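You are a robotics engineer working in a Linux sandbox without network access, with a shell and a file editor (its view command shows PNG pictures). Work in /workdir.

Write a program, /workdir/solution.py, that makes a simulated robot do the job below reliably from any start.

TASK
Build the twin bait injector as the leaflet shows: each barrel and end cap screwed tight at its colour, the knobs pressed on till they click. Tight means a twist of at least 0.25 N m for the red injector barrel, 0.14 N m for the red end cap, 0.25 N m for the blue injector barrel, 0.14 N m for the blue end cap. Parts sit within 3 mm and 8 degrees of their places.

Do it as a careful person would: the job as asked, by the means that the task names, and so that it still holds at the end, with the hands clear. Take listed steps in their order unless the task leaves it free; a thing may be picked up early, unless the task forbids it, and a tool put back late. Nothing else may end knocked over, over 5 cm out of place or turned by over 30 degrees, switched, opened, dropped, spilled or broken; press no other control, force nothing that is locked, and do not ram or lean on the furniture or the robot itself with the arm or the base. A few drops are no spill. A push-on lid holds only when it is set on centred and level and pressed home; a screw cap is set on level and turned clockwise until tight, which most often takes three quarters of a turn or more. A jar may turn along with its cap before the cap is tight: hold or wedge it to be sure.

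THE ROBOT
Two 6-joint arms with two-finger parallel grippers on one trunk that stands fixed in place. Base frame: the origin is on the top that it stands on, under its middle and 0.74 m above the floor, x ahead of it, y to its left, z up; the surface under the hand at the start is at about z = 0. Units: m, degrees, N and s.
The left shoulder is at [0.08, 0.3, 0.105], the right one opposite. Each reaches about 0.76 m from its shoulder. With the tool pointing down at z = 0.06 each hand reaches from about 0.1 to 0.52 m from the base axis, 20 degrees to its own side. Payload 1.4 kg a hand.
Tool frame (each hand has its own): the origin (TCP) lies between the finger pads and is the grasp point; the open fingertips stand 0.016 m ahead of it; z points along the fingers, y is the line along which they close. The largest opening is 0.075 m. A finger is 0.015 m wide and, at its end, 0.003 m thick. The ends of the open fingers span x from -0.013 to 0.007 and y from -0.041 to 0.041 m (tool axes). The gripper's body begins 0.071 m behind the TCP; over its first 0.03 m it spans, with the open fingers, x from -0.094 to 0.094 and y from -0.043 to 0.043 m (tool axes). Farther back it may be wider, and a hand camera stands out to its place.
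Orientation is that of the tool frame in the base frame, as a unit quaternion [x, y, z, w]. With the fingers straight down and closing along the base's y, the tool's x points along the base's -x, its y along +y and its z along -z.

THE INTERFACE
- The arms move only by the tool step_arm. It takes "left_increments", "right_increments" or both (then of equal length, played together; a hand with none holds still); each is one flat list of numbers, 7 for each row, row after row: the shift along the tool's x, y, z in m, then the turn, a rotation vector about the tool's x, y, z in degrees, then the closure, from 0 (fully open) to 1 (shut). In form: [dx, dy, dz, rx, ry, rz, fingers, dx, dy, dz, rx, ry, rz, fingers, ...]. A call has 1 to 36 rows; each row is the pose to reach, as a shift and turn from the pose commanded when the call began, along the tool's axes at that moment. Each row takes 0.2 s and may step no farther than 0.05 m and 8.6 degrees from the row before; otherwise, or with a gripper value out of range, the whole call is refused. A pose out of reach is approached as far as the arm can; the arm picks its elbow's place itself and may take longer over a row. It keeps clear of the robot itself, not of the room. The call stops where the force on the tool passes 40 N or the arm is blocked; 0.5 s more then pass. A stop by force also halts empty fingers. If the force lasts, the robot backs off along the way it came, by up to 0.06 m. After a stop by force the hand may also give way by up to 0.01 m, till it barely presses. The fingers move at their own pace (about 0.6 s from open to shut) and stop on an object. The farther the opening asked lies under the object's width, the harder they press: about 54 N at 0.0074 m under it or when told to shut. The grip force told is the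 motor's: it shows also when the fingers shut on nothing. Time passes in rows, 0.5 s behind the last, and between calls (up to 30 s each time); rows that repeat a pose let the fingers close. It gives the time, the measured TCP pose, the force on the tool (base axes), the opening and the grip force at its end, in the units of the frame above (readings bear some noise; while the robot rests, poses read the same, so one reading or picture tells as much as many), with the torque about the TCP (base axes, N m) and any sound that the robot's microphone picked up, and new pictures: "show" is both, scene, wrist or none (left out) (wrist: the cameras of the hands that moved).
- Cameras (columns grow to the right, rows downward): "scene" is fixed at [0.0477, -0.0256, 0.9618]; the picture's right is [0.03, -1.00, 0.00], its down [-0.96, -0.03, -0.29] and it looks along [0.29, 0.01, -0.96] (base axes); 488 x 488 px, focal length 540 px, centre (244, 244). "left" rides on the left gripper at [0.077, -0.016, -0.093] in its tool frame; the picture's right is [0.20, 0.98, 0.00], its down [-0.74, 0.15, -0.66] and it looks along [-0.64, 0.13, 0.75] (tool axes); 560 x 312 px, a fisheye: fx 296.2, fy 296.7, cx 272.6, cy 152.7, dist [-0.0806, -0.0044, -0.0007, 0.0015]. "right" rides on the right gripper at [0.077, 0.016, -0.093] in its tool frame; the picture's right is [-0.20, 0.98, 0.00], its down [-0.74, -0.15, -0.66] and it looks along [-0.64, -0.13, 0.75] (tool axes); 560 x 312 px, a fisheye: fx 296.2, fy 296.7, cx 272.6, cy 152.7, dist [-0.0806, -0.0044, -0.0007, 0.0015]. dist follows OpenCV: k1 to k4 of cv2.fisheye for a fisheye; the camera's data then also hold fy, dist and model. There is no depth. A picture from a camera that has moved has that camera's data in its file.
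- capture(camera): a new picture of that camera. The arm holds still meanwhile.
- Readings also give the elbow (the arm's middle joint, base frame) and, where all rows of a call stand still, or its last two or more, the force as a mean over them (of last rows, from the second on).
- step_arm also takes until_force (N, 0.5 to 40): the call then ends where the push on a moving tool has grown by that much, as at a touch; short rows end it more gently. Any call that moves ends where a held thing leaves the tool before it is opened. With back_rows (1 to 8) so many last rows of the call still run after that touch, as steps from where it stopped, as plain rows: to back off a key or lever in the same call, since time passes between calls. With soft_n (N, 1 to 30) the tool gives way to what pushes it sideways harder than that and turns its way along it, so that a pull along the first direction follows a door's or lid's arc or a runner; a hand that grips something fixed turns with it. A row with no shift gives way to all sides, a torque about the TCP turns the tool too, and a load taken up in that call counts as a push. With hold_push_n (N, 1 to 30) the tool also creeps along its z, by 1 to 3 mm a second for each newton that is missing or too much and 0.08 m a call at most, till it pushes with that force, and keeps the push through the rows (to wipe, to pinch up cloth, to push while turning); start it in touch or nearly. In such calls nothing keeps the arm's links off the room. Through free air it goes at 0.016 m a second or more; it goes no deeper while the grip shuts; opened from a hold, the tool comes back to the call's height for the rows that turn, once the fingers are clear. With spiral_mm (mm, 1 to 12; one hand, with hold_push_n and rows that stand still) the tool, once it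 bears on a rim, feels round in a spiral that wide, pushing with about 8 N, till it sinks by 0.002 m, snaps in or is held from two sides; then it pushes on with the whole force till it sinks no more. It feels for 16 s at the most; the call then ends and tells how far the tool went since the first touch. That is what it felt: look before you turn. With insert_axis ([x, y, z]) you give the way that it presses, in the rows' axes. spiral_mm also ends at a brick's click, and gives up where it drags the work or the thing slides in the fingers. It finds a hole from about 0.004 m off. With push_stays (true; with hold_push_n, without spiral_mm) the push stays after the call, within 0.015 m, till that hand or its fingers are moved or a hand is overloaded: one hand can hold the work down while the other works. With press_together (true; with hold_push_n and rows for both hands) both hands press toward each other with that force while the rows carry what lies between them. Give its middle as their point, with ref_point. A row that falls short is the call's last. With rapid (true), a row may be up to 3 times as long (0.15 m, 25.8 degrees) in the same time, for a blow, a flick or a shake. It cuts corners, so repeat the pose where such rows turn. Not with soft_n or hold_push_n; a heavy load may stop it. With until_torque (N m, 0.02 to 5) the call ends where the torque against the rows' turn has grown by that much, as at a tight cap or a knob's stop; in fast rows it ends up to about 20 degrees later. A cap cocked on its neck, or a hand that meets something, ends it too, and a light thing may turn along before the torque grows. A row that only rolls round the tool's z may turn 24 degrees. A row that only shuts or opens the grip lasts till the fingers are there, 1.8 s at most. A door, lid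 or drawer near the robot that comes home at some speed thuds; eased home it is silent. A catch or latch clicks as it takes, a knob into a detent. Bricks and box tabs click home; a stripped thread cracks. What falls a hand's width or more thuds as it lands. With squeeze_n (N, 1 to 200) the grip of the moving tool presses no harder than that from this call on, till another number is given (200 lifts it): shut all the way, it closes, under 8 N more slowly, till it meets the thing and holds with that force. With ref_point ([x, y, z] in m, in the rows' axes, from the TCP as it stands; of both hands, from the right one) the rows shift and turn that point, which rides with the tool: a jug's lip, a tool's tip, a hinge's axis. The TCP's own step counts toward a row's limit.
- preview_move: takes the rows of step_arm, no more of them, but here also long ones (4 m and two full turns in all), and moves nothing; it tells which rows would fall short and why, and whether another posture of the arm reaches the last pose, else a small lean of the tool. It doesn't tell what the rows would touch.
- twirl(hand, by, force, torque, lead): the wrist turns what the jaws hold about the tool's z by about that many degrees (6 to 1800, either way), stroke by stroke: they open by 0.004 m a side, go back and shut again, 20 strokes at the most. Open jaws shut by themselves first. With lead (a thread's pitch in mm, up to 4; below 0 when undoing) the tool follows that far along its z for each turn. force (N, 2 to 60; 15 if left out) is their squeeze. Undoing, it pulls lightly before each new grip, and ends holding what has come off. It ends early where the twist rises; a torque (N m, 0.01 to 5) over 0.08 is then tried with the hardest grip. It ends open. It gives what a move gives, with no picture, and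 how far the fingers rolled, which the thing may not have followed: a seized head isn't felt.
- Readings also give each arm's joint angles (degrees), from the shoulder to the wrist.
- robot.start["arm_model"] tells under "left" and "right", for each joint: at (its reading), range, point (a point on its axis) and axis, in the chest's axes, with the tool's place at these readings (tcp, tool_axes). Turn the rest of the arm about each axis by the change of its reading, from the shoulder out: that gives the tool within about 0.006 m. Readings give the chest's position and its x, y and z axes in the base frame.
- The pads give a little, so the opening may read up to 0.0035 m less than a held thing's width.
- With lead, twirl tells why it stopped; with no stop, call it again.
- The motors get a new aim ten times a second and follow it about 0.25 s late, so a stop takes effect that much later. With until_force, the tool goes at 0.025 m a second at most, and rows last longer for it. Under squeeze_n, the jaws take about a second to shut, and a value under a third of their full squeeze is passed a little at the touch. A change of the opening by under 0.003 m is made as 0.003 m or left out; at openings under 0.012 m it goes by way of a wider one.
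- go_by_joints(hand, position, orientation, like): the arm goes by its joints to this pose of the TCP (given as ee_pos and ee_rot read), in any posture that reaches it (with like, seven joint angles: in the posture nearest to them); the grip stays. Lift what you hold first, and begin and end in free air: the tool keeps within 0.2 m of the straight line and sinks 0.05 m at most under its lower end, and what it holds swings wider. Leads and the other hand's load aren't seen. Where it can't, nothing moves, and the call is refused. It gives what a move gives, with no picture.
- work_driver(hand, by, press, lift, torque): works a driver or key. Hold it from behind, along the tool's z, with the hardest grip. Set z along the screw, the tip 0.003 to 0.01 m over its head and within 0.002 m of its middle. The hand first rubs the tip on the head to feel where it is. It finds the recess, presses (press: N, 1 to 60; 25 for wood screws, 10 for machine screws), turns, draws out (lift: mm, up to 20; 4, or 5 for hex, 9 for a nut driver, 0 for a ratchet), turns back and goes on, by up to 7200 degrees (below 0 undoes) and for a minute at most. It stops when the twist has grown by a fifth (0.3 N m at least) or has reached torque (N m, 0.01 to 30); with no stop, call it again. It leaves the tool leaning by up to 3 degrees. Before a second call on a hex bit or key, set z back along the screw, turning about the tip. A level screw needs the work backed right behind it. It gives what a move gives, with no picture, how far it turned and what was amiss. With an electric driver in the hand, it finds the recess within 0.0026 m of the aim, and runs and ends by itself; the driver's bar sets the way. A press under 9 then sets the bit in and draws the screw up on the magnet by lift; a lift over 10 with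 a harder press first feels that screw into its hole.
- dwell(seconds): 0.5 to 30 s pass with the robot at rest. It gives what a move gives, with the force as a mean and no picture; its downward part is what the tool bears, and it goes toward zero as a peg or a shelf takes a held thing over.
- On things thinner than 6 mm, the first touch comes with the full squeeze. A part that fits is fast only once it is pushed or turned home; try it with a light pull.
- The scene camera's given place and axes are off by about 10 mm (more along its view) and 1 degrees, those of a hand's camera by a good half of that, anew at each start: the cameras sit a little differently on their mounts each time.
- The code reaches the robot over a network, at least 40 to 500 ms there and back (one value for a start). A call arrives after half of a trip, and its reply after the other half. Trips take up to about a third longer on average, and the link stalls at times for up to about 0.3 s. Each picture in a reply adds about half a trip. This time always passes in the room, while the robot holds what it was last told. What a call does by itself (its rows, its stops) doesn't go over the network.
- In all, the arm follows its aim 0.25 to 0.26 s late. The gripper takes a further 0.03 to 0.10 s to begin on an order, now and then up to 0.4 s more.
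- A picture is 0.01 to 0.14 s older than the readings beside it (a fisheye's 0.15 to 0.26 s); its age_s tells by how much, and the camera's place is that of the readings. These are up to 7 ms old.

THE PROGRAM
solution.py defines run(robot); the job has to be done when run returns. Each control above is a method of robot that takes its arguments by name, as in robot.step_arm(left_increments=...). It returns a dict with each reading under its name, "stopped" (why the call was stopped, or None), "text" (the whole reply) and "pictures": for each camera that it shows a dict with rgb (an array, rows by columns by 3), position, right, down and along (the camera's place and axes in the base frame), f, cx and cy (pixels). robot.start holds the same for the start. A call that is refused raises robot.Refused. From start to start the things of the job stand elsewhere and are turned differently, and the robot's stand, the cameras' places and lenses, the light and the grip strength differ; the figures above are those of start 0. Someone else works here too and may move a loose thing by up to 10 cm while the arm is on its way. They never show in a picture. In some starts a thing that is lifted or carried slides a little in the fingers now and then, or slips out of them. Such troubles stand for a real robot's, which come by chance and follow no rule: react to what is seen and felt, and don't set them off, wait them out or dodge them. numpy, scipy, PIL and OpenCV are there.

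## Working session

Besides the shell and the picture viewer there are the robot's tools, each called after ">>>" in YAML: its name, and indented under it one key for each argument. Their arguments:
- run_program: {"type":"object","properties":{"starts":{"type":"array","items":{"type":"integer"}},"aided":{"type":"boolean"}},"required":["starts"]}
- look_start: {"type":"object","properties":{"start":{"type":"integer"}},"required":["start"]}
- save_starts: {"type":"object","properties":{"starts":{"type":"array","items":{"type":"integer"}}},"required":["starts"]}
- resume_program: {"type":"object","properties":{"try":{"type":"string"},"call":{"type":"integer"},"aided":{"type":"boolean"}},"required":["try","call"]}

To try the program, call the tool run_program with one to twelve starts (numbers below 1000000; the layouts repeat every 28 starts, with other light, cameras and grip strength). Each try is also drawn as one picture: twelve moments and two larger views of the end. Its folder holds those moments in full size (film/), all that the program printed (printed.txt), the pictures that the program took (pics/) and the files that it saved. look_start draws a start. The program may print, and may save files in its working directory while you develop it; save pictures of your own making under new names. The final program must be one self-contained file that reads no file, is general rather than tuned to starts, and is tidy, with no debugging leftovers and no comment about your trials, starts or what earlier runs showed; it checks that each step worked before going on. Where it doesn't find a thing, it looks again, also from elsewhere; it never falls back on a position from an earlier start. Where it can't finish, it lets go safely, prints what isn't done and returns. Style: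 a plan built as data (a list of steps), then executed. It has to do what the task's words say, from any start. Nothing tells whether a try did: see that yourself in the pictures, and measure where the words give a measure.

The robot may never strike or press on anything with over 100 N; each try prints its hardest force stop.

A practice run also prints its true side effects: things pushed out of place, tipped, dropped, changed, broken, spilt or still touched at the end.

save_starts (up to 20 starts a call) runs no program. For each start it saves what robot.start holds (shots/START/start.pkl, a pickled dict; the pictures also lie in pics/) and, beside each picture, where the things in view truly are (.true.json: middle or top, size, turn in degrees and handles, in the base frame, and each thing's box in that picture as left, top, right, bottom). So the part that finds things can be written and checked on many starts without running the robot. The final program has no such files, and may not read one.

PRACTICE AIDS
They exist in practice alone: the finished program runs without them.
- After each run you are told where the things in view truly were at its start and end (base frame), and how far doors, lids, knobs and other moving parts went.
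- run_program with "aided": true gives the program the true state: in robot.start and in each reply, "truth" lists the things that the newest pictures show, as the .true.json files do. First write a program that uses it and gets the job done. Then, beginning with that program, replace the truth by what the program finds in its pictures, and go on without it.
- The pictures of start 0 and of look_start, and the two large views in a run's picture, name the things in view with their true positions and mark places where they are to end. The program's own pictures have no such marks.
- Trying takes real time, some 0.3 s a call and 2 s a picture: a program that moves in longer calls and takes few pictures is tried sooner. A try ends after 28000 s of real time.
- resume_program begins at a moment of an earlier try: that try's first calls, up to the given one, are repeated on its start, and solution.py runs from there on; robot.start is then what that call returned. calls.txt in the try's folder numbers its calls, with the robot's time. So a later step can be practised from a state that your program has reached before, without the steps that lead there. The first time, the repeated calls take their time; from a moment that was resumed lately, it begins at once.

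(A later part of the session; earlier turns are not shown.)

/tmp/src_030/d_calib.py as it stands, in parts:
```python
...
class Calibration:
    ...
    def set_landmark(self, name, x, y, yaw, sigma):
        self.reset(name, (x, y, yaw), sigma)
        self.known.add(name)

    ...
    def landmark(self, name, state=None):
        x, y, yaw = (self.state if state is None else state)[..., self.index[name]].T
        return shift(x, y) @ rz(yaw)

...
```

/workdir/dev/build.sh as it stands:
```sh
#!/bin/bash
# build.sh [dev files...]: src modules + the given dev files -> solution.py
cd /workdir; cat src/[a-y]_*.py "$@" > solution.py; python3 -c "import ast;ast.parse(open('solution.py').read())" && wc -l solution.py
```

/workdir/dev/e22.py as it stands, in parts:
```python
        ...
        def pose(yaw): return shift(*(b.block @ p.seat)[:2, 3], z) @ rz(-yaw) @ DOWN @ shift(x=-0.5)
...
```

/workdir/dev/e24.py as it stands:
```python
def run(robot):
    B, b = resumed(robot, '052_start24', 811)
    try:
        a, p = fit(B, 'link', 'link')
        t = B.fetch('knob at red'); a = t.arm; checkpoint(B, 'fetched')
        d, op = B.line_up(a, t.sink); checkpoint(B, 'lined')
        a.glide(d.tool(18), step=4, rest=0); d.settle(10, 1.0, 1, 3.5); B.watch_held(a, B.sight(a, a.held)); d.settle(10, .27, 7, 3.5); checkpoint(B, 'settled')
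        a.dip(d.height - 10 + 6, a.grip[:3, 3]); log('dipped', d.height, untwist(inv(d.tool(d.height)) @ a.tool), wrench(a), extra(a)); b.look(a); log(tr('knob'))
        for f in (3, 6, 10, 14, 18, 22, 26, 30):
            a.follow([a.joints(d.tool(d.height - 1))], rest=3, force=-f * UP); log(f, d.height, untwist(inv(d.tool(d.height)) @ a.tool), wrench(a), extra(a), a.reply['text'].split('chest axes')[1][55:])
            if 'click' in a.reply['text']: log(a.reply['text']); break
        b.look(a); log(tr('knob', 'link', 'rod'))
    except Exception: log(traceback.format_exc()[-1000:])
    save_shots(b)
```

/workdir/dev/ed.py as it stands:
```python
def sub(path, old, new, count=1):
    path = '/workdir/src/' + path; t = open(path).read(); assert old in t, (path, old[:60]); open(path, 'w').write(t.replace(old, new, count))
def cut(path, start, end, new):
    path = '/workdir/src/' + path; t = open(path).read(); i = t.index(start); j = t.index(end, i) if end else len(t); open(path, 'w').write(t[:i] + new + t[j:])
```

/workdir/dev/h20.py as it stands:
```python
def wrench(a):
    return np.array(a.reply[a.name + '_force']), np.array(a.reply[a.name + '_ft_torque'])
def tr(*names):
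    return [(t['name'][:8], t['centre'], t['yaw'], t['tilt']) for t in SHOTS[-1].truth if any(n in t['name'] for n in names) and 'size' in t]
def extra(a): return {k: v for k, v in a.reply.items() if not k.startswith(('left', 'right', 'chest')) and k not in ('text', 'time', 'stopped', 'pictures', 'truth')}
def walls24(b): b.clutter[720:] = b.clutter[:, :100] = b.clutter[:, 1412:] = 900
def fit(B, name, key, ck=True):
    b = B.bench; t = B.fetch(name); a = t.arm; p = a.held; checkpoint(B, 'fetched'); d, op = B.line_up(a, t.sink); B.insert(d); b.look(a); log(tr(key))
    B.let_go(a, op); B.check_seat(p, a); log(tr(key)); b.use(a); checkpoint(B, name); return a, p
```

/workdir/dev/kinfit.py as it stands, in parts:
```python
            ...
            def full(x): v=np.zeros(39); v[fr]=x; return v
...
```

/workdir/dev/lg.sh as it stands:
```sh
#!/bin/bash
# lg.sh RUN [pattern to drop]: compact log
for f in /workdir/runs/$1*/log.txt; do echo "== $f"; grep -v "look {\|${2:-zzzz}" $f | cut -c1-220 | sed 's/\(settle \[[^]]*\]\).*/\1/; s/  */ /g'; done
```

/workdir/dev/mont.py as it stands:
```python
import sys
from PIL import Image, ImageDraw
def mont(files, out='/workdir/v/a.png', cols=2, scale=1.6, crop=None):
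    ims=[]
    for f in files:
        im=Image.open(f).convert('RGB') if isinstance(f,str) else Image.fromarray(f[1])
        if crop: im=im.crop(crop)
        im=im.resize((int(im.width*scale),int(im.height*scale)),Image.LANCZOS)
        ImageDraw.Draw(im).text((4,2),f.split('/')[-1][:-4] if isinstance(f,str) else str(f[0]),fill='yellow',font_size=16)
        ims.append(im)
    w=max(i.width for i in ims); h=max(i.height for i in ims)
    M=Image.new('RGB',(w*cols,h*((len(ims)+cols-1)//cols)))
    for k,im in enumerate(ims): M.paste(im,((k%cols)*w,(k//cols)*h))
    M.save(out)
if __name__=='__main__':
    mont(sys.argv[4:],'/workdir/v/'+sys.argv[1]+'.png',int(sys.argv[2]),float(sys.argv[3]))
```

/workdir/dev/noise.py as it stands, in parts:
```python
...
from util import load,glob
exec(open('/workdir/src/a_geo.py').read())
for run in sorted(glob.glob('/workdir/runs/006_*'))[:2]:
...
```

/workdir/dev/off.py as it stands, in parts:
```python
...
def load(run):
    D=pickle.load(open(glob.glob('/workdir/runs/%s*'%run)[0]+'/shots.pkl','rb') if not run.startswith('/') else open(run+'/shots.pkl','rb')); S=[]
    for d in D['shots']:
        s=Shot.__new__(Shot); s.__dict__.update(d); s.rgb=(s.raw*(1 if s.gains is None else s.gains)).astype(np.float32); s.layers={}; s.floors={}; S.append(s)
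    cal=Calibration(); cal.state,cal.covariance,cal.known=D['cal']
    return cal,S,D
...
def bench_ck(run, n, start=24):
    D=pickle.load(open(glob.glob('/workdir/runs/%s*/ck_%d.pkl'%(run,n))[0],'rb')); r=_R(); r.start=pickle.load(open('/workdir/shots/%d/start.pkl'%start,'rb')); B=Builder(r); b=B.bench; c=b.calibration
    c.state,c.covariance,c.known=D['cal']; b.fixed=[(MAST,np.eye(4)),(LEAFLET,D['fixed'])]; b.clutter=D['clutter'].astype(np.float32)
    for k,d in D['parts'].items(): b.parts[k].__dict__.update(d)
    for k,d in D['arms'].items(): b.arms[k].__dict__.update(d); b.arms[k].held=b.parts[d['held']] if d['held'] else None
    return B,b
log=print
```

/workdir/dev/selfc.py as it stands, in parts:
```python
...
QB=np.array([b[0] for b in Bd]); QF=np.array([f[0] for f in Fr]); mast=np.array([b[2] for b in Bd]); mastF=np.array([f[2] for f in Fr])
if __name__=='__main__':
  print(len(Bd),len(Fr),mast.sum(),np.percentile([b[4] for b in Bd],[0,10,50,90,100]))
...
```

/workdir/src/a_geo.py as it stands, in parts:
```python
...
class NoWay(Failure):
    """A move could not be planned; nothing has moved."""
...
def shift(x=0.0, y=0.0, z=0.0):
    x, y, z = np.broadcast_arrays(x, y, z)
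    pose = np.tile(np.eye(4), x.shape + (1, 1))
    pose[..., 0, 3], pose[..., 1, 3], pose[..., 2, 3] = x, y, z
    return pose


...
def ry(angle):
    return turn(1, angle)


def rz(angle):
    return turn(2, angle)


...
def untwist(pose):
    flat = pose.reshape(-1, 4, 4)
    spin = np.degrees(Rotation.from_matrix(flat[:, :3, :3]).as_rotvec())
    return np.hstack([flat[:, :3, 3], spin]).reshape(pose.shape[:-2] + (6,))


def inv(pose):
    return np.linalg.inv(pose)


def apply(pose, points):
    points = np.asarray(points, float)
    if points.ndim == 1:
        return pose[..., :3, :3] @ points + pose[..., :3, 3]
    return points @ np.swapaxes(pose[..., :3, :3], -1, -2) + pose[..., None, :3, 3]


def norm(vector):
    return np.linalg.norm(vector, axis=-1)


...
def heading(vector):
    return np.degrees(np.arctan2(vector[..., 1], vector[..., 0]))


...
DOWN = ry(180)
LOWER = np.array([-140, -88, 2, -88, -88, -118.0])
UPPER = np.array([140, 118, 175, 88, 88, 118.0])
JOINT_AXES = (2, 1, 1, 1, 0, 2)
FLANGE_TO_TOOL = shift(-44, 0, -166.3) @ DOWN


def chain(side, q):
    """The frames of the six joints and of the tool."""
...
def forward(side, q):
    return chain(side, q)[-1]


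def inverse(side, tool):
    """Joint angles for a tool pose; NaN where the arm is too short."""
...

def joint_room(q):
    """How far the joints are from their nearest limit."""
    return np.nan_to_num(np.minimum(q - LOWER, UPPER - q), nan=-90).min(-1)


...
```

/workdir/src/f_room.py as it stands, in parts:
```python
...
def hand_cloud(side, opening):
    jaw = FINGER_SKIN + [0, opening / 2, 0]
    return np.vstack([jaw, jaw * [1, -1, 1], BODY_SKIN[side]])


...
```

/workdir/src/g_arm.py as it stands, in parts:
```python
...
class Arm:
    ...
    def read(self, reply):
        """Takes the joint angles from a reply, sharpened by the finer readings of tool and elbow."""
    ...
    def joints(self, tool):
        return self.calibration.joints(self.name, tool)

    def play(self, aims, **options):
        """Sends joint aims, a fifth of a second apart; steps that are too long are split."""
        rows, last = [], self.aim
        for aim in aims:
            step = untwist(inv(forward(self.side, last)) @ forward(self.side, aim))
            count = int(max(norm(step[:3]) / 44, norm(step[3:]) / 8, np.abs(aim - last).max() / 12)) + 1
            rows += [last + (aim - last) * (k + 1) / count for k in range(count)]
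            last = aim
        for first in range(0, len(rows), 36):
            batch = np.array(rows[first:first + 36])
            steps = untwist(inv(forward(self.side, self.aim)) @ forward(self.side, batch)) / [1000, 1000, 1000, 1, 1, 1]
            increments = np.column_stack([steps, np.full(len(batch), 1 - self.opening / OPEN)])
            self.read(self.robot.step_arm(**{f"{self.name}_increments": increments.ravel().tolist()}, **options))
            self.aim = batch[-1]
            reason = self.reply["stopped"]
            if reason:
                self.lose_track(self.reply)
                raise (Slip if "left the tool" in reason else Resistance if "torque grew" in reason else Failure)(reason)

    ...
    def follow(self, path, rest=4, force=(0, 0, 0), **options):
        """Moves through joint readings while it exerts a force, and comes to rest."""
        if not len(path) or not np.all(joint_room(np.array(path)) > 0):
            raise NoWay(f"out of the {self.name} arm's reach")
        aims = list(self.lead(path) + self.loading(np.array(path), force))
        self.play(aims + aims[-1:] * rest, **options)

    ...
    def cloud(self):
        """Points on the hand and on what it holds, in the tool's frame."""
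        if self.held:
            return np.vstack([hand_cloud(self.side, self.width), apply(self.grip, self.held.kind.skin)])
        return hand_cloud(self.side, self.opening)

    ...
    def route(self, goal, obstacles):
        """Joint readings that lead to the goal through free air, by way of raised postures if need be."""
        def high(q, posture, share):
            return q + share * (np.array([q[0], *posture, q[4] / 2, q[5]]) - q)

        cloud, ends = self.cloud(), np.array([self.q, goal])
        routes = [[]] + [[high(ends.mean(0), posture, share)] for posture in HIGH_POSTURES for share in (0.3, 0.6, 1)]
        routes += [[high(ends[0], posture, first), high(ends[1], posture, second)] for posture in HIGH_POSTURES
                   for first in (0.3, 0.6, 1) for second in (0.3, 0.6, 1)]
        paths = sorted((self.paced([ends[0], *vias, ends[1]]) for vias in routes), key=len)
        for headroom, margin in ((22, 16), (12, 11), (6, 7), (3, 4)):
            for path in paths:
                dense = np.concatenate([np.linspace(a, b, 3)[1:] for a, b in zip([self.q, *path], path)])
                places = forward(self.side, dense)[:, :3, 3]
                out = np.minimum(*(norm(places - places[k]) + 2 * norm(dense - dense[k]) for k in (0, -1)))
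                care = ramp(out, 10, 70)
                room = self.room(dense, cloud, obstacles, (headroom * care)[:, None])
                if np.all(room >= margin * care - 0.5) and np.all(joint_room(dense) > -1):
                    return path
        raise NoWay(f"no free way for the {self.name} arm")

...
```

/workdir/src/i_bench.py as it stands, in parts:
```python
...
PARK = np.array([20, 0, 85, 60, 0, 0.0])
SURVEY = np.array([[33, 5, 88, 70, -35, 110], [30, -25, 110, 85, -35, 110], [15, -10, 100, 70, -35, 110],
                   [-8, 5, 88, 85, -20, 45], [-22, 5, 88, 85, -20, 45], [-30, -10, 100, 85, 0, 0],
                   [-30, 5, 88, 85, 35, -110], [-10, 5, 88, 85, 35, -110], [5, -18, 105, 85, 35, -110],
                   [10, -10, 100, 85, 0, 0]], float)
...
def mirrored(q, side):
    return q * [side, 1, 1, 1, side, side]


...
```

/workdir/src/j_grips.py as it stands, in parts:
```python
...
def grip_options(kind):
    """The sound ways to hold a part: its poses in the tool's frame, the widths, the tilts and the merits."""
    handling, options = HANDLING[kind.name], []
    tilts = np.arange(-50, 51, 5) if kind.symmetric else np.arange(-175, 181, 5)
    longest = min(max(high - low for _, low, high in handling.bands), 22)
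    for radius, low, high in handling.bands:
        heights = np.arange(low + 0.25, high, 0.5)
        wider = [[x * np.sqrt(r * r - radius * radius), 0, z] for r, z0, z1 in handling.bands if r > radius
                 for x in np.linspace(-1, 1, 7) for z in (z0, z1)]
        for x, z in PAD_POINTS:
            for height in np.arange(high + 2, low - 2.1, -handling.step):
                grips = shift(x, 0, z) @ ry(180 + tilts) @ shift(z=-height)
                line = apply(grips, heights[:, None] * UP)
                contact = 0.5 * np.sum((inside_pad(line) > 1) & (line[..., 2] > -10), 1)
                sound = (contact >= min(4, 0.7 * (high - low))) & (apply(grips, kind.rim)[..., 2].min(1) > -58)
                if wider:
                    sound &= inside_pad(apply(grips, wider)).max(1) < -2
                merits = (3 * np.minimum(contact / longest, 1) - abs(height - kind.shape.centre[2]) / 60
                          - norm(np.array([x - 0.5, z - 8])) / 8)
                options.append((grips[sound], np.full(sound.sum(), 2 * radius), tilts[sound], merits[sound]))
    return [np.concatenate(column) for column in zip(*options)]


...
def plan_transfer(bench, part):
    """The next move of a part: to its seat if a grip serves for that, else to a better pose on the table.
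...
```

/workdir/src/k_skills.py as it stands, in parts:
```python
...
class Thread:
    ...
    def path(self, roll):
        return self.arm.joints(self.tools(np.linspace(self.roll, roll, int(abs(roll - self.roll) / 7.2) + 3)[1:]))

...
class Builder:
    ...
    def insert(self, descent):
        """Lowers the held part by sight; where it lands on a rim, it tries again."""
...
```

```bash
cd /workdir; cat > dev/selfc2.py <<'EOF'
t=open('/workdir/dev/selfc.py').read(); exec(t[:t.index("if __name__")])
from scipy.optimize import least_squares
def prep(Q):
    fr=chain(1,Q); return np.array([shift(-60,-300,-105)@fr[-1], inv(fr[0])@fr[-1], inv(fr[1])@fr[-1], fr[-1]])
PB=prep(QB); PF=prep(QF[::3])
def seg(p,a,b):
    d=b-a; s=np.clip((p-a)@d/(d@d+1e-9),0,1); return norm(p-a-s[...,None]*d)
FR=[0,0,1,2,3,3]
def gaps(x,P):
    C=x[:7*len(FR)].reshape(-1,7); H=x[7*len(FR):].reshape(-1,4); pts=apply(P,H[:,:3])
    return np.stack([seg(pts[f],c[:3],c[3:6])-c[6]-H[:,3] for f,c in zip(FR,C)],1).reshape(P.shape[1],-1)
def g(x,P,T): d=gaps(x,P); m=d.min(1); return m-T*np.log(np.exp(-(d-m[:,None])/T).sum(1))
x0=np.r_[[0,-40,-100,0,40,-100,35],[0,0,-100,0,0,-40,45],[20,-25,0,20,25,0,45],[0,0,0,0,0,264,35],[0,0,0,0,0,600,25],[0,0,0,0,0,80,45],
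  np.ravel([[0,0,0,20],[0,0,-50,35],[-44,0,-90,40],[-44,0,-160,40],[77,-16,-95,25],[-44,40,-85,25],[-44,-40,-85,25],[-90,0,-85,20],[0,35,-30,15],[0,-35,-30,15]])].astype(float)
x=x0.copy()
for T,sc in ((6,15),(3,8),(1.5,4),(.5,2)):
    r=least_squares(lambda x:np.r_[g(x,PB,T),np.minimum(g(x,PF,T),0),(x-x0)*.05],x,loss='soft_l1',f_scale=sc,max_nfev=25); x=r.x
    print(T,np.percentile(gaps(x,PB).min(1),[0,1,10,50,90,99,100]),np.percentile(gaps(x,PF).min(1),[0,1,10]))
print(x[:42].reshape(-1,7).round()); print(x[42:].reshape(-1,4).round()); print(np.bincount(gaps(x,PB).argmin(1),minlength=60).reshape(6,-1)); np.save('/tmp/x.npy',x)
EOF
time python3 dev/selfc2.py
```

```text
6 [-9.59 -6.6  -2.61  2.26  6.9  14.67 28.49] [-11.22  -3.94   2.75]
3 [-14.65  -5.98  -2.95   0.85   4.29  12.39  28.05] [-14.2   -3.94   2.23]
1.5 [-14.92  -6.81  -3.02   0.46   3.99  10.61  28.37] [-14.46  -3.84   1.71]
0.5 [-14.94  -7.02  -2.95   0.32   3.93  10.96  30.34] [-15.21  -4.02   1.57]
[[  25.  -86.  -60.   21.   87.  -56.   21.]
 [ -11.   17.  -93.   33.   10.   -7.   29.]
 [  27.   -2.   -1.   12.  -15.   -2.   43.]
 [  12.    2.   15.  -30.   -9.  259.   40.]
 [  37.   15.   18. -172.  -18.  585.   15.]
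 [  70.    8.   30.   -2.  -32.  135.    4.]]
[[  -3.  -33.    6.   10.]
 [ -21.    1. -124.   24.]
 [ -24.  -31.  -57.   31.]
 [ -88.  -20. -249.   23.]
 [  83.  -19. -110.   14.]
 [  -8.   47.  -64.   18.]
 [ -78.  -47.  -66.   17.]
 [ -71.   30.  -70.   32.]
 [  -6.   30.    1.   17.]
 [   1.  -55.  -58.    8.]]
[[ 7  0 13  0 16 11 10 14 18  5]
 [ 0  0  0  0  7  4  1  0  1  2]
 [22  5 15  0 34 60 11 18 29 24]
 [ 0  0 14  1 99 20  3  6  0 14]
 [13  0  4  9 21  0 16  7  2  5]
 [ 8  0  2  1  1  0  4  2  1  2]]
real	1m14.660s
user	1m23.088s
sys	0m0.168s
```

```bash
cd /workdir; cat > dev/selfc2.py <<'EOF'
t=open('/workdir/dev/selfc.py').read(); exec(t[:t.index("if __name__")])
from scipy.optimize import least_squares
def prep(Q,op):
    fr=chain(1,Q); return np.array([shift(-60,-300,-105)@fr[-1], inv(fr[1])@fr[-1]]),np.array(op,float)
far=lambda Q: norm(forward(1,Q)[:,:2,3])>norm(forward(1,Q)[:,:2,3]-[60,300])
OB=np.array([b[1] for b in Bd]); OF=np.array([b[1] for b in Fr])
PB=prep(QB[far(QB)],OB[far(QB)]); PF=prep(QF[far(QF)][::3],OF[far(QF)][::3])
def seg(p,a,b):
    d=b-a; s=np.clip((p-a)@d/(d@d+1e-9),0,1); return norm(p-a-s[...,None]*d)
def model(x):
    C=[(0,[x[0],-x[1],x[2]],[x[0],x[1],x[2]],x[3]),(1,[x[4],-x[5],0],[x[4],x[5],0],x[6]),(1,[x[7],0,0],[x[7],0,264],x[8]),(0,[x[9],0,-105],[x[9],0,-30],x[10])]
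    H=x[12:].reshape(-1,4); return C,np.vstack([H,H[2:]*[1,-1,1,1]])
def gaps(x,P):
    C,H=model(x); c=np.tile(H[:,:3],(len(P[1]),1,1)); n=(len(H)+2)//2
    for k in (2,3): c[:,k,1]+=x[11]*P[1]/2; c[:,n+k-2,1]-=x[11]*P[1]/2
    pts=np.einsum('fnij,nkj->fnki',P[0][...,:3,:3],c)+P[0][...,None,:3,3]
    return np.stack([seg(pts[f],np.array(a),np.array(b))-r-H[:,3] for f,a,b,r in C],1).reshape(len(P[1]),-1)
def g(x,P,T): d=gaps(x,P); m=d.min(1); return m-T*np.log(np.exp(-(d-m[:,None])/T).sum(1))
x0=np.r_[23,86,-58,21, 0,15,43, 0,40, 0,40, 0.3,
  np.ravel([[83,-19,-110,14],[-44,0,-150,35],[0,25,0,14],[0,45,-58,12],[-10,45,-66,18],[-76,42,-68,20]])].astype(float)
x=x0.copy()
for T,sc in ((3,8),(1.5,4),(.5,3)):
    r=least_squares(lambda x:np.r_[g(x,PB,T),np.minimum(g(x,PF,T),0),(x-x0)*.05],x,loss='soft_l1',f_scale=sc,max_nfev=30); x=r.x
    print(T,np.percentile(gaps(x,PB).min(1),[0,1,10,50,90,99,100]),np.percentile(gaps(x,PF).min(1),[0,1,10]))
print(x[:12]); print(x[12:].reshape(-1,4).round()); print(np.bincount(gaps(x,PB).argmin(1),minlength=56).reshape(4,-1)); np.save('/tmp/x.npy',x)
print(gaps(x,prep(np.array([mirrored(np.array(q),-1) for q in ([11.42,-38.21,143.66,71.89,21.45,81.75],[10.47,-36.32,142.51,71.47,20.91,81.7],[10.49,-35.42,149.02,64.05,20.91,81.68])]),[36]*3)).min(1))
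EOF
sed -i 's/minlength=56/minlength=40/' dev/selfc2.py; time python3 dev/selfc2.py
```

```text
3 [-8.5  -6.7  -3.33  0.93  5.6  11.69 41.1 ] [-9.17 -3.39  2.48]
1.5 [-8.85 -6.89 -3.52  0.45  5.23 11.81 41.05] [-9.47 -3.74  2.04]
0.5 [-9.03 -6.89 -3.68  0.43  5.22 11.79 41.08] [-9.61 -3.84  1.89]
[ 23.31  84.95 -58.07  21.82   1.09  -0.    49.41  -0.72  39.84  -0.05  39.92   0.  ]
[[  82.  -18. -109.   16.]
 [ -46.    2. -150.   32.]
 [  -8.   31.   -4.   15.]
 [  -4.   45.  -48.   14.]
 [ -11.   43.  -65.   21.]
 [ -72.   42.  -65.   22.]]
[[16  0 16 10  5 11 10 10  6 10]
 [71  6 28 34 50 25 30 23 33 20]
 [67  0  0  0  0  0  0  0  0  0]
 [ 0  0  0  0  0  0  0  0  0  0]]
[-15.74  -9.92 -13.56]
real	0m35.527s
user	0m42.070s
sys	0m0.153s
```

```bash
cd /workdir; cat > /tmp/ed1.py <<'EOF'
import sys; sys.path.insert(0,'dev')
from ed import *
cut('a_geo.py','def joint_room(q):','def ','def joint_room(q):') if False else None
sub('a_geo.py','''def joint_room(q):
    """How far the joints are from their nearest limit."""
    return np.nan_to_num(np.minimum(q - LOWER, UPPER - q), nan=-90).min(-1)''','''def body_gap(q):
    """How far the hand, as a set of balls, is from the arm's own foot, shoulder and upper arm."""
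    frames = chain(0, q)
    balls = apply(frames[-1], HAND_BALLS[:, :3])
    local = apply(inv(frames[1]), HAND_BALLS[:, :3] @ np.swapaxes(frames[-1][..., :3, :3], -1, -2) + frames[-1][..., None, :3, 3])
    foot = norm(balls - np.clip(balls, (83, -85, 47), (83, 85, 47))) - 22
    upper_arm = norm(local - np.clip(local, 0, (0, 0, 264))) - 40
    return np.min(np.min([foot, norm(local) - 50, upper_arm], 0) - HAND_BALLS[:, 3], -1)


def joint_room(q):
    """How many degrees the joints are from their nearest limit, or from folding the hand onto the arm."""
    room = np.array(np.nan_to_num(np.minimum(q - LOWER, UPPER - q), nan=-90).min(-1))
    folded = (room > -5) & (q[..., 2] > 95)
    room[folded] = np.minimum(room[folded], (body_gap(q[folded]) - 6) / 3)
    return room''')
sub('a_geo.py','''    local = apply(inv(frames[1]), HAND_BALLS[:, :3] @ np.swapaxes(frames[-1][..., :3, :3], -1, -2) + frames[-1][..., None, :3, 3])
''','''    local = apply(inv(frames[1]) @ frames[-1], HAND_BALLS[:, :3])
''')
sub('a_geo.py','''FLANGE_TO_TOOL = shift(-44, 0, -166.3) @ DOWN
''','''FLANGE_TO_TOOL = shift(-44, 0, -166.3) @ DOWN
HAND_BALLS = np.array([(x, side * y, z, radius) for side in (1, -1) for x, y, z, radius in
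                       ((82, 18, -109, 16), (-46, 0, -150, 32), (-8, 31, -4, 15), (-4, 45, -48, 14), (-11, 43, -65, 21), (-72, 42, -65, 22))])
''')
sub('g_arm.py','''            reason = self.reply["stopped"]
''','''            reason = self.reply["stopped"] or ("out of reach" in self.reply["text"] and f"the {self.name} arm fell short")
''')
sub('g_arm.py','''if not len(path) or not np.all(joint_room(np.array(path)) > 0):''','''if not len(path) or joint_room(np.array(path)).min() <= min(joint_room(self.q) - 1, 0):''')
sub('g_arm.py','''np.all(joint_room(dense) > -1)''','''joint_room(dense).min() > min(joint_room(ends).min() - 1, 2)''')
sub('g_arm.py','''        cloud, ends = self.cloud(), np.array([self.q, goal])
''','''        cloud, ends = self.cloud(), np.array([self.q, goal])
        if joint_room(goal) <= 0:
            raise NoWay(f"out of the {self.name} arm's reach")
''')
EOF
python3 /tmp/ed1.py; cat > /tmp/t.py <<'EOF'
t=open('/workdir/dev/selfc.py').read(); exec(t[:t.index("if __name__")])
print(np.percentile(body_gap(QB[~mast]),[0,1,10,50,90,99,100]), QB[~mast][:,2].min(), joint_room(SURVEY), joint_room(PARK))
B,b=bench_ck('054',818)
p=b.parts['link']; a=b.arms['right']; t0=time.time()
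t=plan_transfer(b,p); tool=t.start@inv(t.grip); print(time.time()-t0,t.merit,t.sink.watch,untwist(t.grip),tool,a.joints(tool),body_gap(a.joints(tool)))
EOF
python3 /tmp/t.py
```

```text
[-36.37 -31.89 -11.56  -0.31   4.62  13.19  94.48] 105.41322133104626 [8. 3. 8. 3. 3. 3. 3. 3. 3. 3.] 28.0Traceback (most recent call last):
  File "/tmp/t.py", line 5, in <module>
    t=plan_transfer(b,p); tool=t.start@inv(t.grip); print(time.time()-t0,t.merit,t.sink.watch,untwist(t.grip),tool,a.joints(tool),body_gap(a.joints(tool)))
  File "/workdir/src/j_grips.py", line 205, in plan_transfer
    raise NoWay(f"no grip was found for the {part.name}")
NoWay: no grip was found for the link
```

```bash
cd /workdir; ls shots/0; cat > /tmp/t.py <<'EOF'
exec(open('/workdir/dev/off.py').read())
import json
def truth(s):
    out={}
    for f in glob.glob('/workdir/shots/%d/**/*.true.json'%s,recursive=True):
        d=json.load(open(f)); d=d if isinstance(d,list) else d.get('things',d)
        for t in d:
            if 'centre' in t: out[(t['name'],tuple(t['centre']))]=t
    return list(out.values())
for s in range(27):
  row=[]
  for t in truth(s):
    if t['name'] in('link bar','barrel brace'):
        c=np.array(t['centre'])*1000; side=np.sign(c[1]); c[0]-=4
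        res={}
        for tilt in (0,15,30,45):
          g=[]
          for sg in (1,-1):
            for spin in (0,180):
              tool=shift(*c)@rz(t['yaw']+spin)@ry(sg*tilt)@DOWN@shift(z=-11); q=inverse(side,np.array([tool,shift(z=25)@tool]))
              if np.nan_to_num(np.minimum(q-LOWER,UPPER-q),nan=-9).min()>3: g.append(body_gap(q).min())
          res[tilt]=round(max(g,default=-99))
        row.append((t['name'][:6],c[:2].round().tolist(),t['yaw'],list(res.values())))
  print(s,*sorted(row))
EOF
python3 /tmp/t.py
```

```text
pics
start.pkl
0 ('barrel', [262.0, 274.0], -92.0, [72, 77, 83, 87]) ('link b', [260.0, -240.0], -90.0, [81, 90, 97, 82])
1 ('barrel', [260.0, 330.0], -90.0, [71, 78, 84, 84]) ('link b', [242.0, -195.0], -92.0, [85, 90, 83, 72])
2 ('barrel', [218.0, 126.0], -90.0, [88, 90, 81, 62]) ('link b', [174.0, -392.0], -84.0, [18, 29, 30, 31])
3 ('barrel', [195.0, 358.0], -118.0, [10, 26, 34, 35]) ('link b', [253.0, -244.0], -77.0, [68, 73, 78, 76])
4 ('barrel', [249.0, 129.0], -91.0, [114, 108, 94, 92]) ('link b', [272.0, -436.0], -80.0, [109, 105, 92, 87])
5 ('barrel', [244.0, 321.0], -87.0, [53, 58, 63, 69]) ('link b', [225.0, -149.0], -97.0, [76, 82, 76, 49])
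6 ('barrel', [263.0, 323.0], -85.0, [71, 75, 79, 85]) ('link b', [216.0, -233.0], -86.0, [44, 54, 54, 54])
7 ('barrel', [269.0, 229.0], -93.0, [93, 101, 105, 89]) ('link b', [220.0, -261.0], -94.0, [38, 48, 56, 55])
8 ('barrel', [255.0, 316.0], -92.0, [64, 70, 76, 80]) ('link b', [260.0, -190.0], -90.0, [104, 107, 96, 81])
9 ('barrel', [260.0, 230.0], -90.0, [86, 95, 96, 82]) ('link b', [285.0, -272.0], -92.0, [96, 102, 109, 98])
10 ('barrel', [287.0, 284.0], -94.0, [94, 97, 100, 105]) ('link b', [196.0, -307.0], -86.0, [6, 13, 20, 28])
11 ('barrel', [270.0, 238.0], -83.0, [95, 105, 96, 82]) ('link b', [290.0, -253.0], -96.0, [108, 116, 112, 94])
12 ('barrel', [253.0, 226.0], -88.0, [83, 92, 89, 76]) ('link b', [278.0, -266.0], -97.0, [93, 101, 105, 89])
13 ('barrel', [275.0, 140.0], -104.0, [130, 133, 126, 122]) ('link b', [243.0, -386.0], -90.0, [79, 85, 85, 73])
14 ('barrel', [273.0, 141.0], -92.0, [130, 121, 117, 113]) ('link b', [220.0, -426.0], -94.0, [71, 76, 78, 67])
15 ('barrel', [273.0, 138.0], -91.0, [129, 120, 115, 113]) ('link b', [248.0, -428.0], -82.0, [87, 91, 83, 69])
16 ('barrel', [265.0, 243.0], -91.0, [84, 93, 99, 86]) ('link b', [287.0, -246.0], -98.0, [108, 118, 107, 90])
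17 ('barrel', [272.0, 193.0], -104.0, [108, 110, 109, 100]) ('link b', [250.0, -344.0], -90.0, [66, 74, 81, 76])
18 ('barrel', [210.0, 230.0], -90.0, [43, 52, 52, 52]) ('link b', [234.0, -263.0], -96.0, [52, 61, 69, 63])
19 ('barrel', [269.0, 297.0], -78.0, [80, 88, 94, 85]) ('link b', [217.0, -118.0], -120.0, [75, 78, 23, 9])
20 ('barrel', [260.0, 230.0], -90.0, [86, 95, 96, 82]) ('link b', [178.0, -319.0], -81.0, [-5, 5, 15, 23])
21 ('link b', [230.0, -303.0], -92.0, [37, 41, 47, 53])
22 ('barrel', [260.0, 280.0], -90.0, [69, 75, 81, 85]) ('link b', [208.0, -206.0], -82.0, [52, 51, 52, 53])
23 ('barrel', [210.0, 180.0], -90.0, [61, 68, 68, 41]) ('link b', [150.0, -392.0], -86.0, [2, 7, 8, 9])
24 ('barrel', [213.0, 264.0], -90.0, [29, 38, 45, 48]) ('link b', [173.0, -259.0], -86.0, [-6, 4, 13, 8])
25 ('barrel', [210.0, 280.0], -90.0, [21, 28, 35, 42]) ('link b', [187.0, -278.0], -67.0, [1, 11, 19, 28])
26 ('barrel', [258.0, 341.0], -91.0, [73, 81, 88, 81]) ('link b', [260.0, -190.0], -90.0, [104, 107, 96, 81])
```

```bash
cd /workdir; cat > /tmp/ed1.py <<'EOF'
import sys; sys.path.insert(0,'dev')
from ed import *
sub('a_geo.py','(body_gap(q[folded]) - 6) / 3','(body_gap(q[folded]) - 2) / 3')
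sub('j_grips.py','''                sound = (contact >= min(4, 0.7 * (high - low))) & (apply(grips, kind.rim)[..., 2].min(1) > -58)
''','''                sound = contact >= min(4, 0.7 * (high - low))
''')
sub('j_grips.py','''                options.append((grips[sound], np.full(sound.sum(), 2 * radius), tilts[sound], merits[sound]))
    return [np.concatenate(column) for column in zip(*options)]
''','''                for along in (0,) if kind.round else (0, -15, 15, -30, 30):
                    options.append((grips[sound] @ shift(along), np.full(sound.sum(), 2 * radius), tilts[sound],
                                    merits[sound] - abs(along) / 15))
    columns = [np.concatenate(column) for column in zip(*options)]
    off_the_palm = apply(columns[0], kind.rim)[..., 2].min(1) > -58
    return [column[off_the_palm] for column in columns]
''')
EOF
python3 /tmp/ed1.py; cat > /tmp/t.py <<'EOF'
exec(open('/workdir/dev/off.py').read())
B,b=bench_ck('054',818)
p=b.parts['link']; a=b.arms['right']; t0=time.time()
for x,y,yaw in ((171,-262,-86),(150,-392,-86),(178,-319,-81),(187,-278,-67),(196,-307,-86),(146,-392,-86)):
  old=p.pose; p.pose=shift(x,y,20.4)@rz(yaw); M=p.pose@inv(old); bd=M@b.calibration.landmark('right board'); b.calibration.set_landmark('right board',*bd[:2,3],heading(bd[:3,0]),(1,1,1)); t0=time.time()
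  try:
    t=plan_transfer(b,p); tool=t.start@inv(t.grip); print(x,y,round(time.time()-t0,1),t.merit,t.sink.watch,untwist(t.grip),a.joints(tool),body_gap(a.joints(tool)))
  except NoWay as e: print(e)
EOF
python3 /tmp/t.py; grep -n "^def shift" -A5 src/a_geo.py
```

```text
171 -262 0.5 -7.536808951420519 False [ 11.86   0.    23.65   0.   160.     0.  ] [ 56.15  -8.07 139.    64.4  -10.68  35.6 ] 16.3524924467621
150 -392 0.3 -6.421524980226265 False [  9.38   0.    19.48   0.   170.     0.  ] [-60.89  -9.03 135.47  61.59   4.16 -25.68] 15.119627630820169
178 -319 0.4 -6.697895697679745 False [ -2.88   0.    18.25   0.   155.     0.  ] [-43.81  -4.73 139.02  65.41  15.   -35.54] 17.79698318224972
187 -278 0.3 -6.1029067978598475 False [ -6.74   0.    16.52   0.   160.     0.  ] [-21.86 -10.35 141.01  63.26  14.49 -44.23] 15.089083072544696
196 -307 0.2 -2.373288368246209 True [   1.35    0.     12.81   -0.   -155.     -0.  ] [-16.12 -23.25 143.87  67.99  23.99 111.19] 11.165916102384259
146 -392 0.3 -6.622886093328155 False [  9.38   0.    19.48   0.   170.     0.  ] [-61.89  -9.46 135.82  61.73   3.99 -24.68] 12.02476350493042
35:def shift(x=0.0, y=0.0, z=0.0):
36-    x, y, z = np.broadcast_arrays(x, y, z)
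37-    pose = np.tile(np.eye(4), x.shape + (1, 1))
38-    pose[..., 0, 3], pose[..., 1, 3], pose[..., 2, 3] = x, y, z
39-    return pose
40-
```

```bash
cd /workdir; sed -i 's|(body_gap(q\[folded\]) - 2) / 3|(body_gap(q[folded]) - 3.5) / 3|' src/a_geo.py; dev/build.sh dev/rec.py dev/h20.py dev/e24.py
```

```text
2340 solution.py
```

>>> resume_program:
  try: "052_start24"
  call: 811
  aided: true

```text
start 24: the program ran to its end; ended at 2168 s after 129 calls; force stops 0; side effects: twin knob blue is still touched; picture: runs/056_start24/film.png
truly, at the start (base frame, m): blending block middle [0.288, 0.044, 0.024], turned -152.0 degrees; nozzle insert middle [0.24, 0.371, 0.01], turned -84.0 degrees; seal ring middle [0.274, 0.301, 0.023], turned -90.0 degrees; plunger rod middle [0.397, 0.225, 0.067], turned -90.0 degrees; barrel brace middle [0.217, 0.264, 0.024], turned -90.0 degrees; nozzle insert middle [0.31, -0.145, 0.01], turned 46.0 degrees; seal ring middle [0.236, -0.294, 0.023], turned -86.0 degrees; plunger rod middle [0.354, -0.21, 0.067], turned -86.0 degrees; link bar middle [0.177, -0.259, 0.024], turned -86.0 degrees; red injector barrel middle [0.397, 0.301, 0.055], turned -90.0 degrees; red end cap middle [0.313, 0.367, 0.008], turned 126.0 degrees; push knob middle [0.342, 0.266, 0.023], turned 98.0 degrees; blue injector barrel middle [0.38, -0.304, 0.031], turned -167.0 degrees; blue end cap middle [0.312, -0.34, 0.015], turned -160.0 degrees; push knob middle [0.249, -0.124, 0.012], turned 174.0 degrees; injector parts board middle [0.309, 0.263, 0.012], turned -90.0 degrees
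truly, at the end (base frame, m): blending block middle [0.228, 0.026, 0.024], turned -90.0 degrees; seal ring middle [0.229, 0.06, 0.036], turned -168.0 degrees; plunger rod middle [0.228, 0.061, 0.112], turned -127.0 degrees; barrel brace middle [0.228, 0.027, 0.084], turned -90.0 degrees; seal ring middle [0.229, -0.008, 0.036], turned -66.0 degrees; plunger rod middle [0.228, -0.007, 0.112], turned -43.0 degrees; link bar middle [0.228, 0.028, 0.153], turned -90.0 degrees; red injector barrel middle [0.228, 0.06, 0.08], turned -77.0 degrees; red end cap middle [0.228, 0.06, 0.121], turned -2.0 degrees; push knob middle [0.342, 0.266, 0.023], turned 98.0 degrees; blue injector barrel middle [0.228, -0.008, 0.08], turned -10.0 degrees; blue end cap middle [0.228, -0.008, 0.121], turned -4.0 degrees; push knob middle [0.228, 0.061, 0.167], turned 79.0 degrees; injector parts board middle [0.309, 0.263, 0.012], turned -90.0 degrees; leaflet middle [0.555, 0.026, 0.133], turned -87.0 degrees; blue t-shirt middle [0.304, 0.537, 0.03], its own corners (two of the hem, then the upper outer ends) [[0.338, 0.65, 0.003], [0.246, 0.542, 0.002], [0.261, 0.528, 0.014], [0.379, 0.576, 0.001]], the middle of its top edge [0.275, 0.474, 0.005], 19% lying open
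```

```bash
cd /workdir; dev/lg.sh 056 'settle \|stroke True'
```

```text
== /workdir/runs/056_start24/log.txt
 815 1884 3 inspect link 2 0.53 0.22 [ 171.08 -261.4 20.93] 1.28 -2.62
 817 1892 3 inspect link 3 0.56 0.17 [ 171.05 -261.42 20.85] 1.19 -0.28
 817 1892 4 plan link right -7.58 False [ 334. -422. 0.5] [ 11.86 0. 23.65 0. 160. 0. ]
 819 1898 4 take link 0.94 [-0. 0. 0.17] [ 0.28 -0.23 -0.14]
 822 1905 4 gripped 19.4 20.8 19.8 [ -0.95 0. 0.13 0.2 -0. -180. ]
 824 1908 5 held 0.88 [-0.37 -0.77 -0.49 0.41 1.27 0.17]
 827 1913 5 held 0.93 [ 0.57 0.25 -0.11 0.31 -0.55 -0. ]
 835 1932 6 inspect link 2 0.32 0 [ 333.73 -421.56 1.54] 25.13 149.49
 837 1936 6 inspect link 3 0.39 0 [ 334.19 -422.15 1.13] 24.99 149.68
 839 1945 7 inspect link 4 0.7 0 [ 333.55 -421.96 0.44] 0.61 133.42
 839 1945 7 plan link right -1.46 True [224. 25.31 149.2 ] [ 2.57 0. 18.73 -0. -165. -0. ]
 841 1951 8 take link 0.94 [-0. -0. -0.] [ 0.6 -0.01 -0.21]
 844 1958 8 gripped 19.0 23.4 19.8 [ 0.99 0. 0.18 0. -0.06 0. ]
 846 1962 8 held 0.86 [ 0.57 0.52 -0.27 -0.32 -0.56 0.01]
 846 1962 8 CHECKPOINT 846 fetched
 852 1974 8 guides [0. 0.82] [array([-0.01, 0.49, 0.15])] 0.94
 852 1974 8 guides [0.83 0.87] [array([0.22, 0.09, 0.1 ]), array([ 0.42, -0.77, 0.99])] 0.89
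 852 1974 9 held 0.76 [-0.01 0.22 0.33 -0.1 0.28 -0.05]
 856 1979 9 guides [0. 0.74] [array([-0.22, 1.12, 0.44])] 1.0
 856 1979 9 guides [0.69 0.68] [array([ 0.26, -0.29, 0.38]), array([ 0.2 , -0.57, 0.7 ])] 0.92
 856 1979 9 held 0.84 [-1.17 -0.59 -0.22 0.08 0.22 -0.03]
 861 1995 9 dipped -5.94 [ 0.07 -0.34 -0.06 -0.35 0.93 -0.02]
 862 1998 9 lowered 0.08 [ 1.16 0.55 -0.31 0. 0.19 0.08]
 863 1998 9 [('link bar', [0.227, 0.027, 0.153], -90.0, 1)]
 867 2003 9 guides [0.64 1. ] [array([ 0.39, -0.24, -0.1 ]), array([-0.16, -0.34, -0.01])] 1.0
 867 2003 9 guides [0.72 0.69] [array([ 0.23, 0.19, -0.01]), array([-0.14, -0.02, -0. ])] 0.83
 867 2003 9 check link 0.9 [ 0.37 -0.91 0.72 1.2 0.16 0.11]
 867 2003 9 [('link bar', [0.227, 0.026, 0.153], -90.0, 0)]
 868 2007 10 CHECKPOINT 868 link
 872 2016 11 inspect knob at red 2 0.75 0.48 [ 245.37 -115.51 12.13] 89.88 -96.26
 872 2016 12 plan knob at red right -5.7 False [ 278. -506. 0.5] [ -8.51 0. 17.31 0. 125. 0. ]
 874 2021 12 take knob at red 0.78 [-0.05 0.01 -0.14] [0.05 0.07 0.18]
 877 2029 12 gripped 22.8 28.9 24 [-0.08 0. 0.24 0. 0.16 0. ]
 879 2032 12 held 0.74 [ 1.35 0.74 -0.48 -0.02 -0.59 -0.01]
 882 2038 12 held 0.84 [-0.69 -0.18 0.2 0.08 0.41 0.01]
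 890 2058 14 inspect knob at red 2 0.8 0.57 [ 281.91 -498.57 12.33] 90.16 32.46
 890 2058 14 plan knob at red right -5.54 False [ 278. -506. 0.5] [ 9.51 0. 17.31 -0. -125. -0. ]
 892 2064 15 take knob at red 0.75 [-0.01 0.01 -0.78] [ 0.18 0.21 -0.18]
 897 2078 15 gripped 22.8 28.6 24 [ 0.25 0. -0.62 0. 0.26 0. ]
 899 2081 15 held 0.85 [-0.14 0.35 -0.67 -0.21 -0.07 -0. ]
 902 2088 15 held 0.82 [ 0.12 -0.65 0.52 -0.2 -0.15 -0. ]
 910 2106 16 inspect knob at red 2 0.83 0.6 [ 276.55 -504.47 0.97] 0.06 -77.95
 910 2106 17 plan knob at red right 1.2 True [223.94 59.86 157.2 ] [ 4.95 0. 18.22 -0. -160. -0. ]
 912 2113 17 take knob at red 0.8 [ 0. -0. 0.] [ 0.1 -0.04 -0.19]
 916 2123 17 gripped 23.2 29.6 24 [ 0.28 0. 0.93 0. -0.06 0. ]
 918 2126 17 held 0.8 [ 0.29 0.01 0.72 0.05 -0.46 0. ]
 918 2126 17 CHECKPOINT 918 fetched
 923 2140 18 guides [0.78] [array([-0.2 , -0.61, -0.21])] 0
 923 2140 18 guides [0.64] [array([ 0.63, -0.44, 0.14])] 0.86
 923 2140 18 held 0.76 [1.15 0.56 0.04 0.04 0.03 0. ]
 923 2140 18 CHECKPOINT 923 lined
 927 2145 18 guides [0.42] [array([ 0.16, -0.15, 0. ])] 0
 927 2145 18 guides [0.72] [array([ 0.53, -0.45, 0.2 ])] 0.85
 927 2145 18 held 0.78 [-0.34 0.69 -0.15 0.06 -0.22 0. ]
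 929 2153 18 CHECKPOINT 929 settled
 930 2155 18 dipped 4.97 [ 0.97 0.28 -0.39 0.13 0.96 -0.07] (array([-0.7, 0.2, 1.4]), array([ 0.01, 0.02, -0.03])) {}
 931 2155 18 [('push kno', [0.342, 0.266, 0.023], 98.0, 0), ('push kno', [0.228, 0.06, 0.172], 79.0, 1)]
 932 2157 18 3 2.04 [-0.07 0.39 0. 0.01 0.41 -0.13] (array([2. , 3.7, 5. ]), array([-0.04, -0.02, 0.01])) {} 
 933 2158 18 6 1.96 [ 0.57 0.27 -0.19 0.09 -0.15 -0.15] (array([1.5, 2.4, 8.9]), array([-0.04, -0.03, 0. ])) {} 1.0]]
 934 2160 18 10 1.02 [ 0.33 0.95 -0.12 0.11 -0.08 -0.23] (array([-1.2, -1.4, 9.1]), array([0. , 0.01, 0.01])) {} 1.0]]
 935 2162 18 14 0.24 [ 0.47 0.86 -0.17 -0.02 0.09 -0.2 ] (array([-0.3, 0.5, 14.8]), array([-0.03, -0.01, -0.01])) {} 1.0]]
 936 2163 19 18 -1.85 [ 0.54 1.64 -0.2 -0.07 0.11 -0.28] (array([ 0.4, 0.9, 19.3]), array([-0.03, 0.03, 0.03])) {'heard': 'snap'} 1.0]]
heard: snap
 937 2165 19 22 -3.83 [ 1.88 1.47 -0.68 -0.06 0.31 -0.24] (array([-0.2, 0.3, 23. ]), array([-0.07, 0. , -0.01])) {} 1.0]]
 938 2166 19 26 -6.58 [ 1.46 2.04 -0.55 -0.16 0.77 -0.31] (array([-0.4, 0.2, 24.7]), array([-0.07, 0.02, -0.01])) {} .0001, 1.0]]
 939 2168 19 30 -9.2 [ 1.97 1.81 -0.71 -0.15 0.34 -0.3 ] (array([ 0.8, 1.8, 28.5]), array([-0.01, -0.01, 0.01])) {} .0001, 1.0]]
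 940 2168 19 [('plunger ', [0.228, 0.061, 0.112], -127.0, 0), ('plunger ', [0.228, -0.007, 0.112], -43.0, 0), ('link bar', [0.228, 0.028, 0.153], -90.0, 0), ('push kno', [0.342, 0.266, 0.023], 98.0, 0), ('push kno', [
```

```bash
cd /workdir; grep -n "^KNOB\|^INSERT =\|^LINK =\|^ROD\|^BRACE" -A1 src/b_shapes.py; cat dev/crop.py; grep -n "^ 88[0-9]\|^ 90[0-9]" runs/056*/log.txt | cut -c1-150 | head -30; python3 dev/crop.py 056 872,879,882,888,902 278 -506 10 50 2 2>&1 | tail -1
```

```text
132:INSERT = Shape([cylinder(8.9, 11, 18.9), lathe((3.9, 0), (4.9, 1.1), (4.9, 12))], "brass",
133-               [(circle(2.25, 19), 1, "")], spacing=2.0)
--
135:ROD = Shape([cylinder(12.5, 0, 12), cylinder(5.9, 11, 91.8), cylinder(2.95, 91, 109.5)], "pale")
136:KNOB = Shape([lathe((7, 0), (12, 5), (12, 17), (8, 21))], "black", [(circle(4, 0), -1, "")], spacing=2.0)
137:BRACE = Shape([np.vstack([cylinder(22, 0, 8, x=x) for x in (-34, 34)])], "dark",
138-              [(circle(17.15, z, x=x), facing, "") for x in (-34, 34) for z, facing in ((8, 1), (0, -1))])
139:LINK = Shape([box(-46, 46, -9.9, 9.9, 0, 8)], "pale",
140-             [(circle(3.8, z, x=x), facing, "") for x in (-34, 34) for z, facing in ((8, 1), (0, -1))])
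# crop.py run n1,n2,.. x y z [half] [zoom]: crops of these shots about a base-frame point
exec(open('/workdir/dev/off.py').read())
cal,S,D=load(sys.argv[1]); ns=[int(v) for v in sys.argv[2].split(',')]; P=np.array(sys.argv[3:6],float); h=int(sys.argv[6]) if len(sys.argv)>6 else 55; z=float(sys.argv[7]) if len(sys.argv)>7 else 3; ims=[]
for s in S:
    if s.n in ns:
        im=np.pad(np.clip(s.rgb,0,255).astype(np.uint8),((h,h),(h,h),(0,0))); c=np.clip(s.pixels(P).astype(int),0,[559,311])
        im=np.ascontiguousarray(cv2.resize(im[c[1]:c[1]+2*h,c[0]:c[0]+2*h],None,fx=z,fy=z,interpolation=cv2.INTER_CUBIC)); cv2.putText(im,'%d %s'%(s.n,s.name[0]),(5,18),0,.6,(255,255,0),2); ims.append(im)
k=min(len(ims),4); ims+=[ims[0]*0]*(-len(ims)%k)
cv2.imwrite('/workdir/v/a.png',np.vstack([np.hstack(ims[i:i+k]) for i in range(0,len(ims),k)])[...,::-1])
66: 882  2038   12   look {} [223.88  25.61 -90.1 ]
67: 882  2038   12   held 0.84 [-0.69 -0.18  0.2   0.08  0.41  0.01]
68: 888  2054   13   look {} [223.88  25.61 -90.1 ]
80: 902  2088   15   look {} [223.88  25.61 -90.1 ]
81: 902  2088   15   held 0.82 [ 0.12 -0.65  0.52 -0.2  -0.15 -0.  ]
82: 908  2102   15   look {} [223.88  25.61 -90.1 ]
```

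View /workdir/v/a.png

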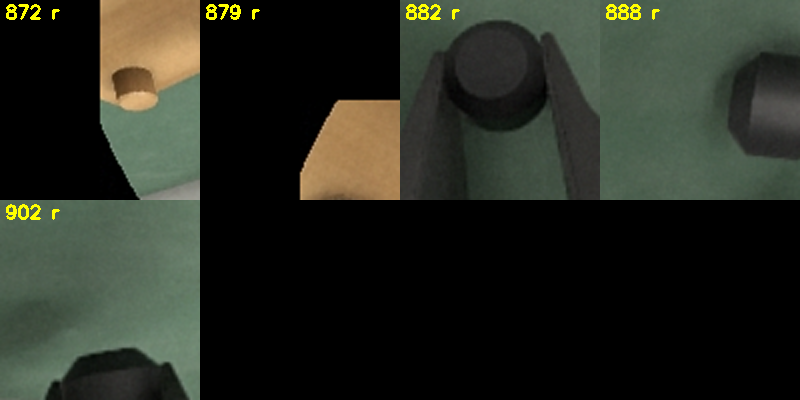

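```bash
cd /workdir; sed -n '/^def seek_clutter/,/^def fit_pose/p' src/e_find.py; sed -n 1,32p src/a_geo.py; cat > /tmp/t.py <<'EOF'
exec(open('/workdir/dev/off.py').read())
T=forward(1,np.vstack([SURVEY,PARK])); print(np.c_[T[:,:3,3],apply(T,hand_cloud(1,75))[...,2].min(1)].round())
EOF
python3 /tmp/t.py
```

```text
def seek_clutter(shots, things):
    """A height map of whatever else covers the table, and of the walls that may stand at its edges."""
    views = list(floor_views(shots, "table", 10))
    seen = np.max([weight > 0.05 for weight, _ in views], 0)
    bare = np.max([(weight > 0.05) * likeness for weight, likeness in views], 0) > 0.6
    known = Obstacles(things, np.zeros(EXTENT, np.float32)).height(GRID, 11) > 0
    disc = cv2.getStructuringElement(cv2.MORPH_ELLIPSE, (15, 15))
    covered = cv2.morphologyEx((seen & ~bare & ~known).astype(np.uint8), cv2.MORPH_OPEN, disc)
    depth = cv2.distanceTransform(covered, cv2.DIST_L2, 5) * CELL
    heights = np.minimum(covered * 15 + 2.5 * depth, 105).astype(np.float32)
    rows, columns = (np.flatnonzero(bare.sum(axis) > 25) for axis in (1, 0))
    heights[rows[-1]:] = heights[:, :columns[0] + 1] = heights[:, columns[-1]:] = 900
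    return np.kron(heights, np.ones((CELL, CELL), np.float32))


def fit_pose(shape, pose, shots, others, sigma, reaches, axes=np.eye(3), slack=0.5):
"""Builds the twin bait injector with two arms, guided by the two hand cameras.

Lengths are in millimetres, angles in degrees, poses are 4 x 4 matrices.
"""
from contextlib import suppress
from itertools import islice

import cv2
import numpy as np
from scipy.spatial import ConvexHull
from scipy.spatial.transform import Rotation


class Failure(Exception):
    """A try at a step did not work."""


class Slip(Failure):
    """A held thing has left the fingers, if only for a moment."""


class Resistance(Failure):
    """A turning move was stopped by the torque against it."""


class NoWay(Failure):
    """A move could not be planned; nothing has moved."""


# ---------------------------------------------------------------- poses

UP = np.array([0.0, 0.0, 1.0])
[[432. 388. 241. 222.]
 [293. 285. 244. 228.]
 [380. 252. 255. 234.]
 [313. 178. 195. 168.]
 [276. 120. 195. 168.]
 [230. 202. 182. 165.]
 [395. 256. 229. 207.]
 [390. 373. 229. 207.]
 [269. 448. 246. 228.]
 [253. 334. 182. 165.]
 [399. 423. 228. 211.]]
```

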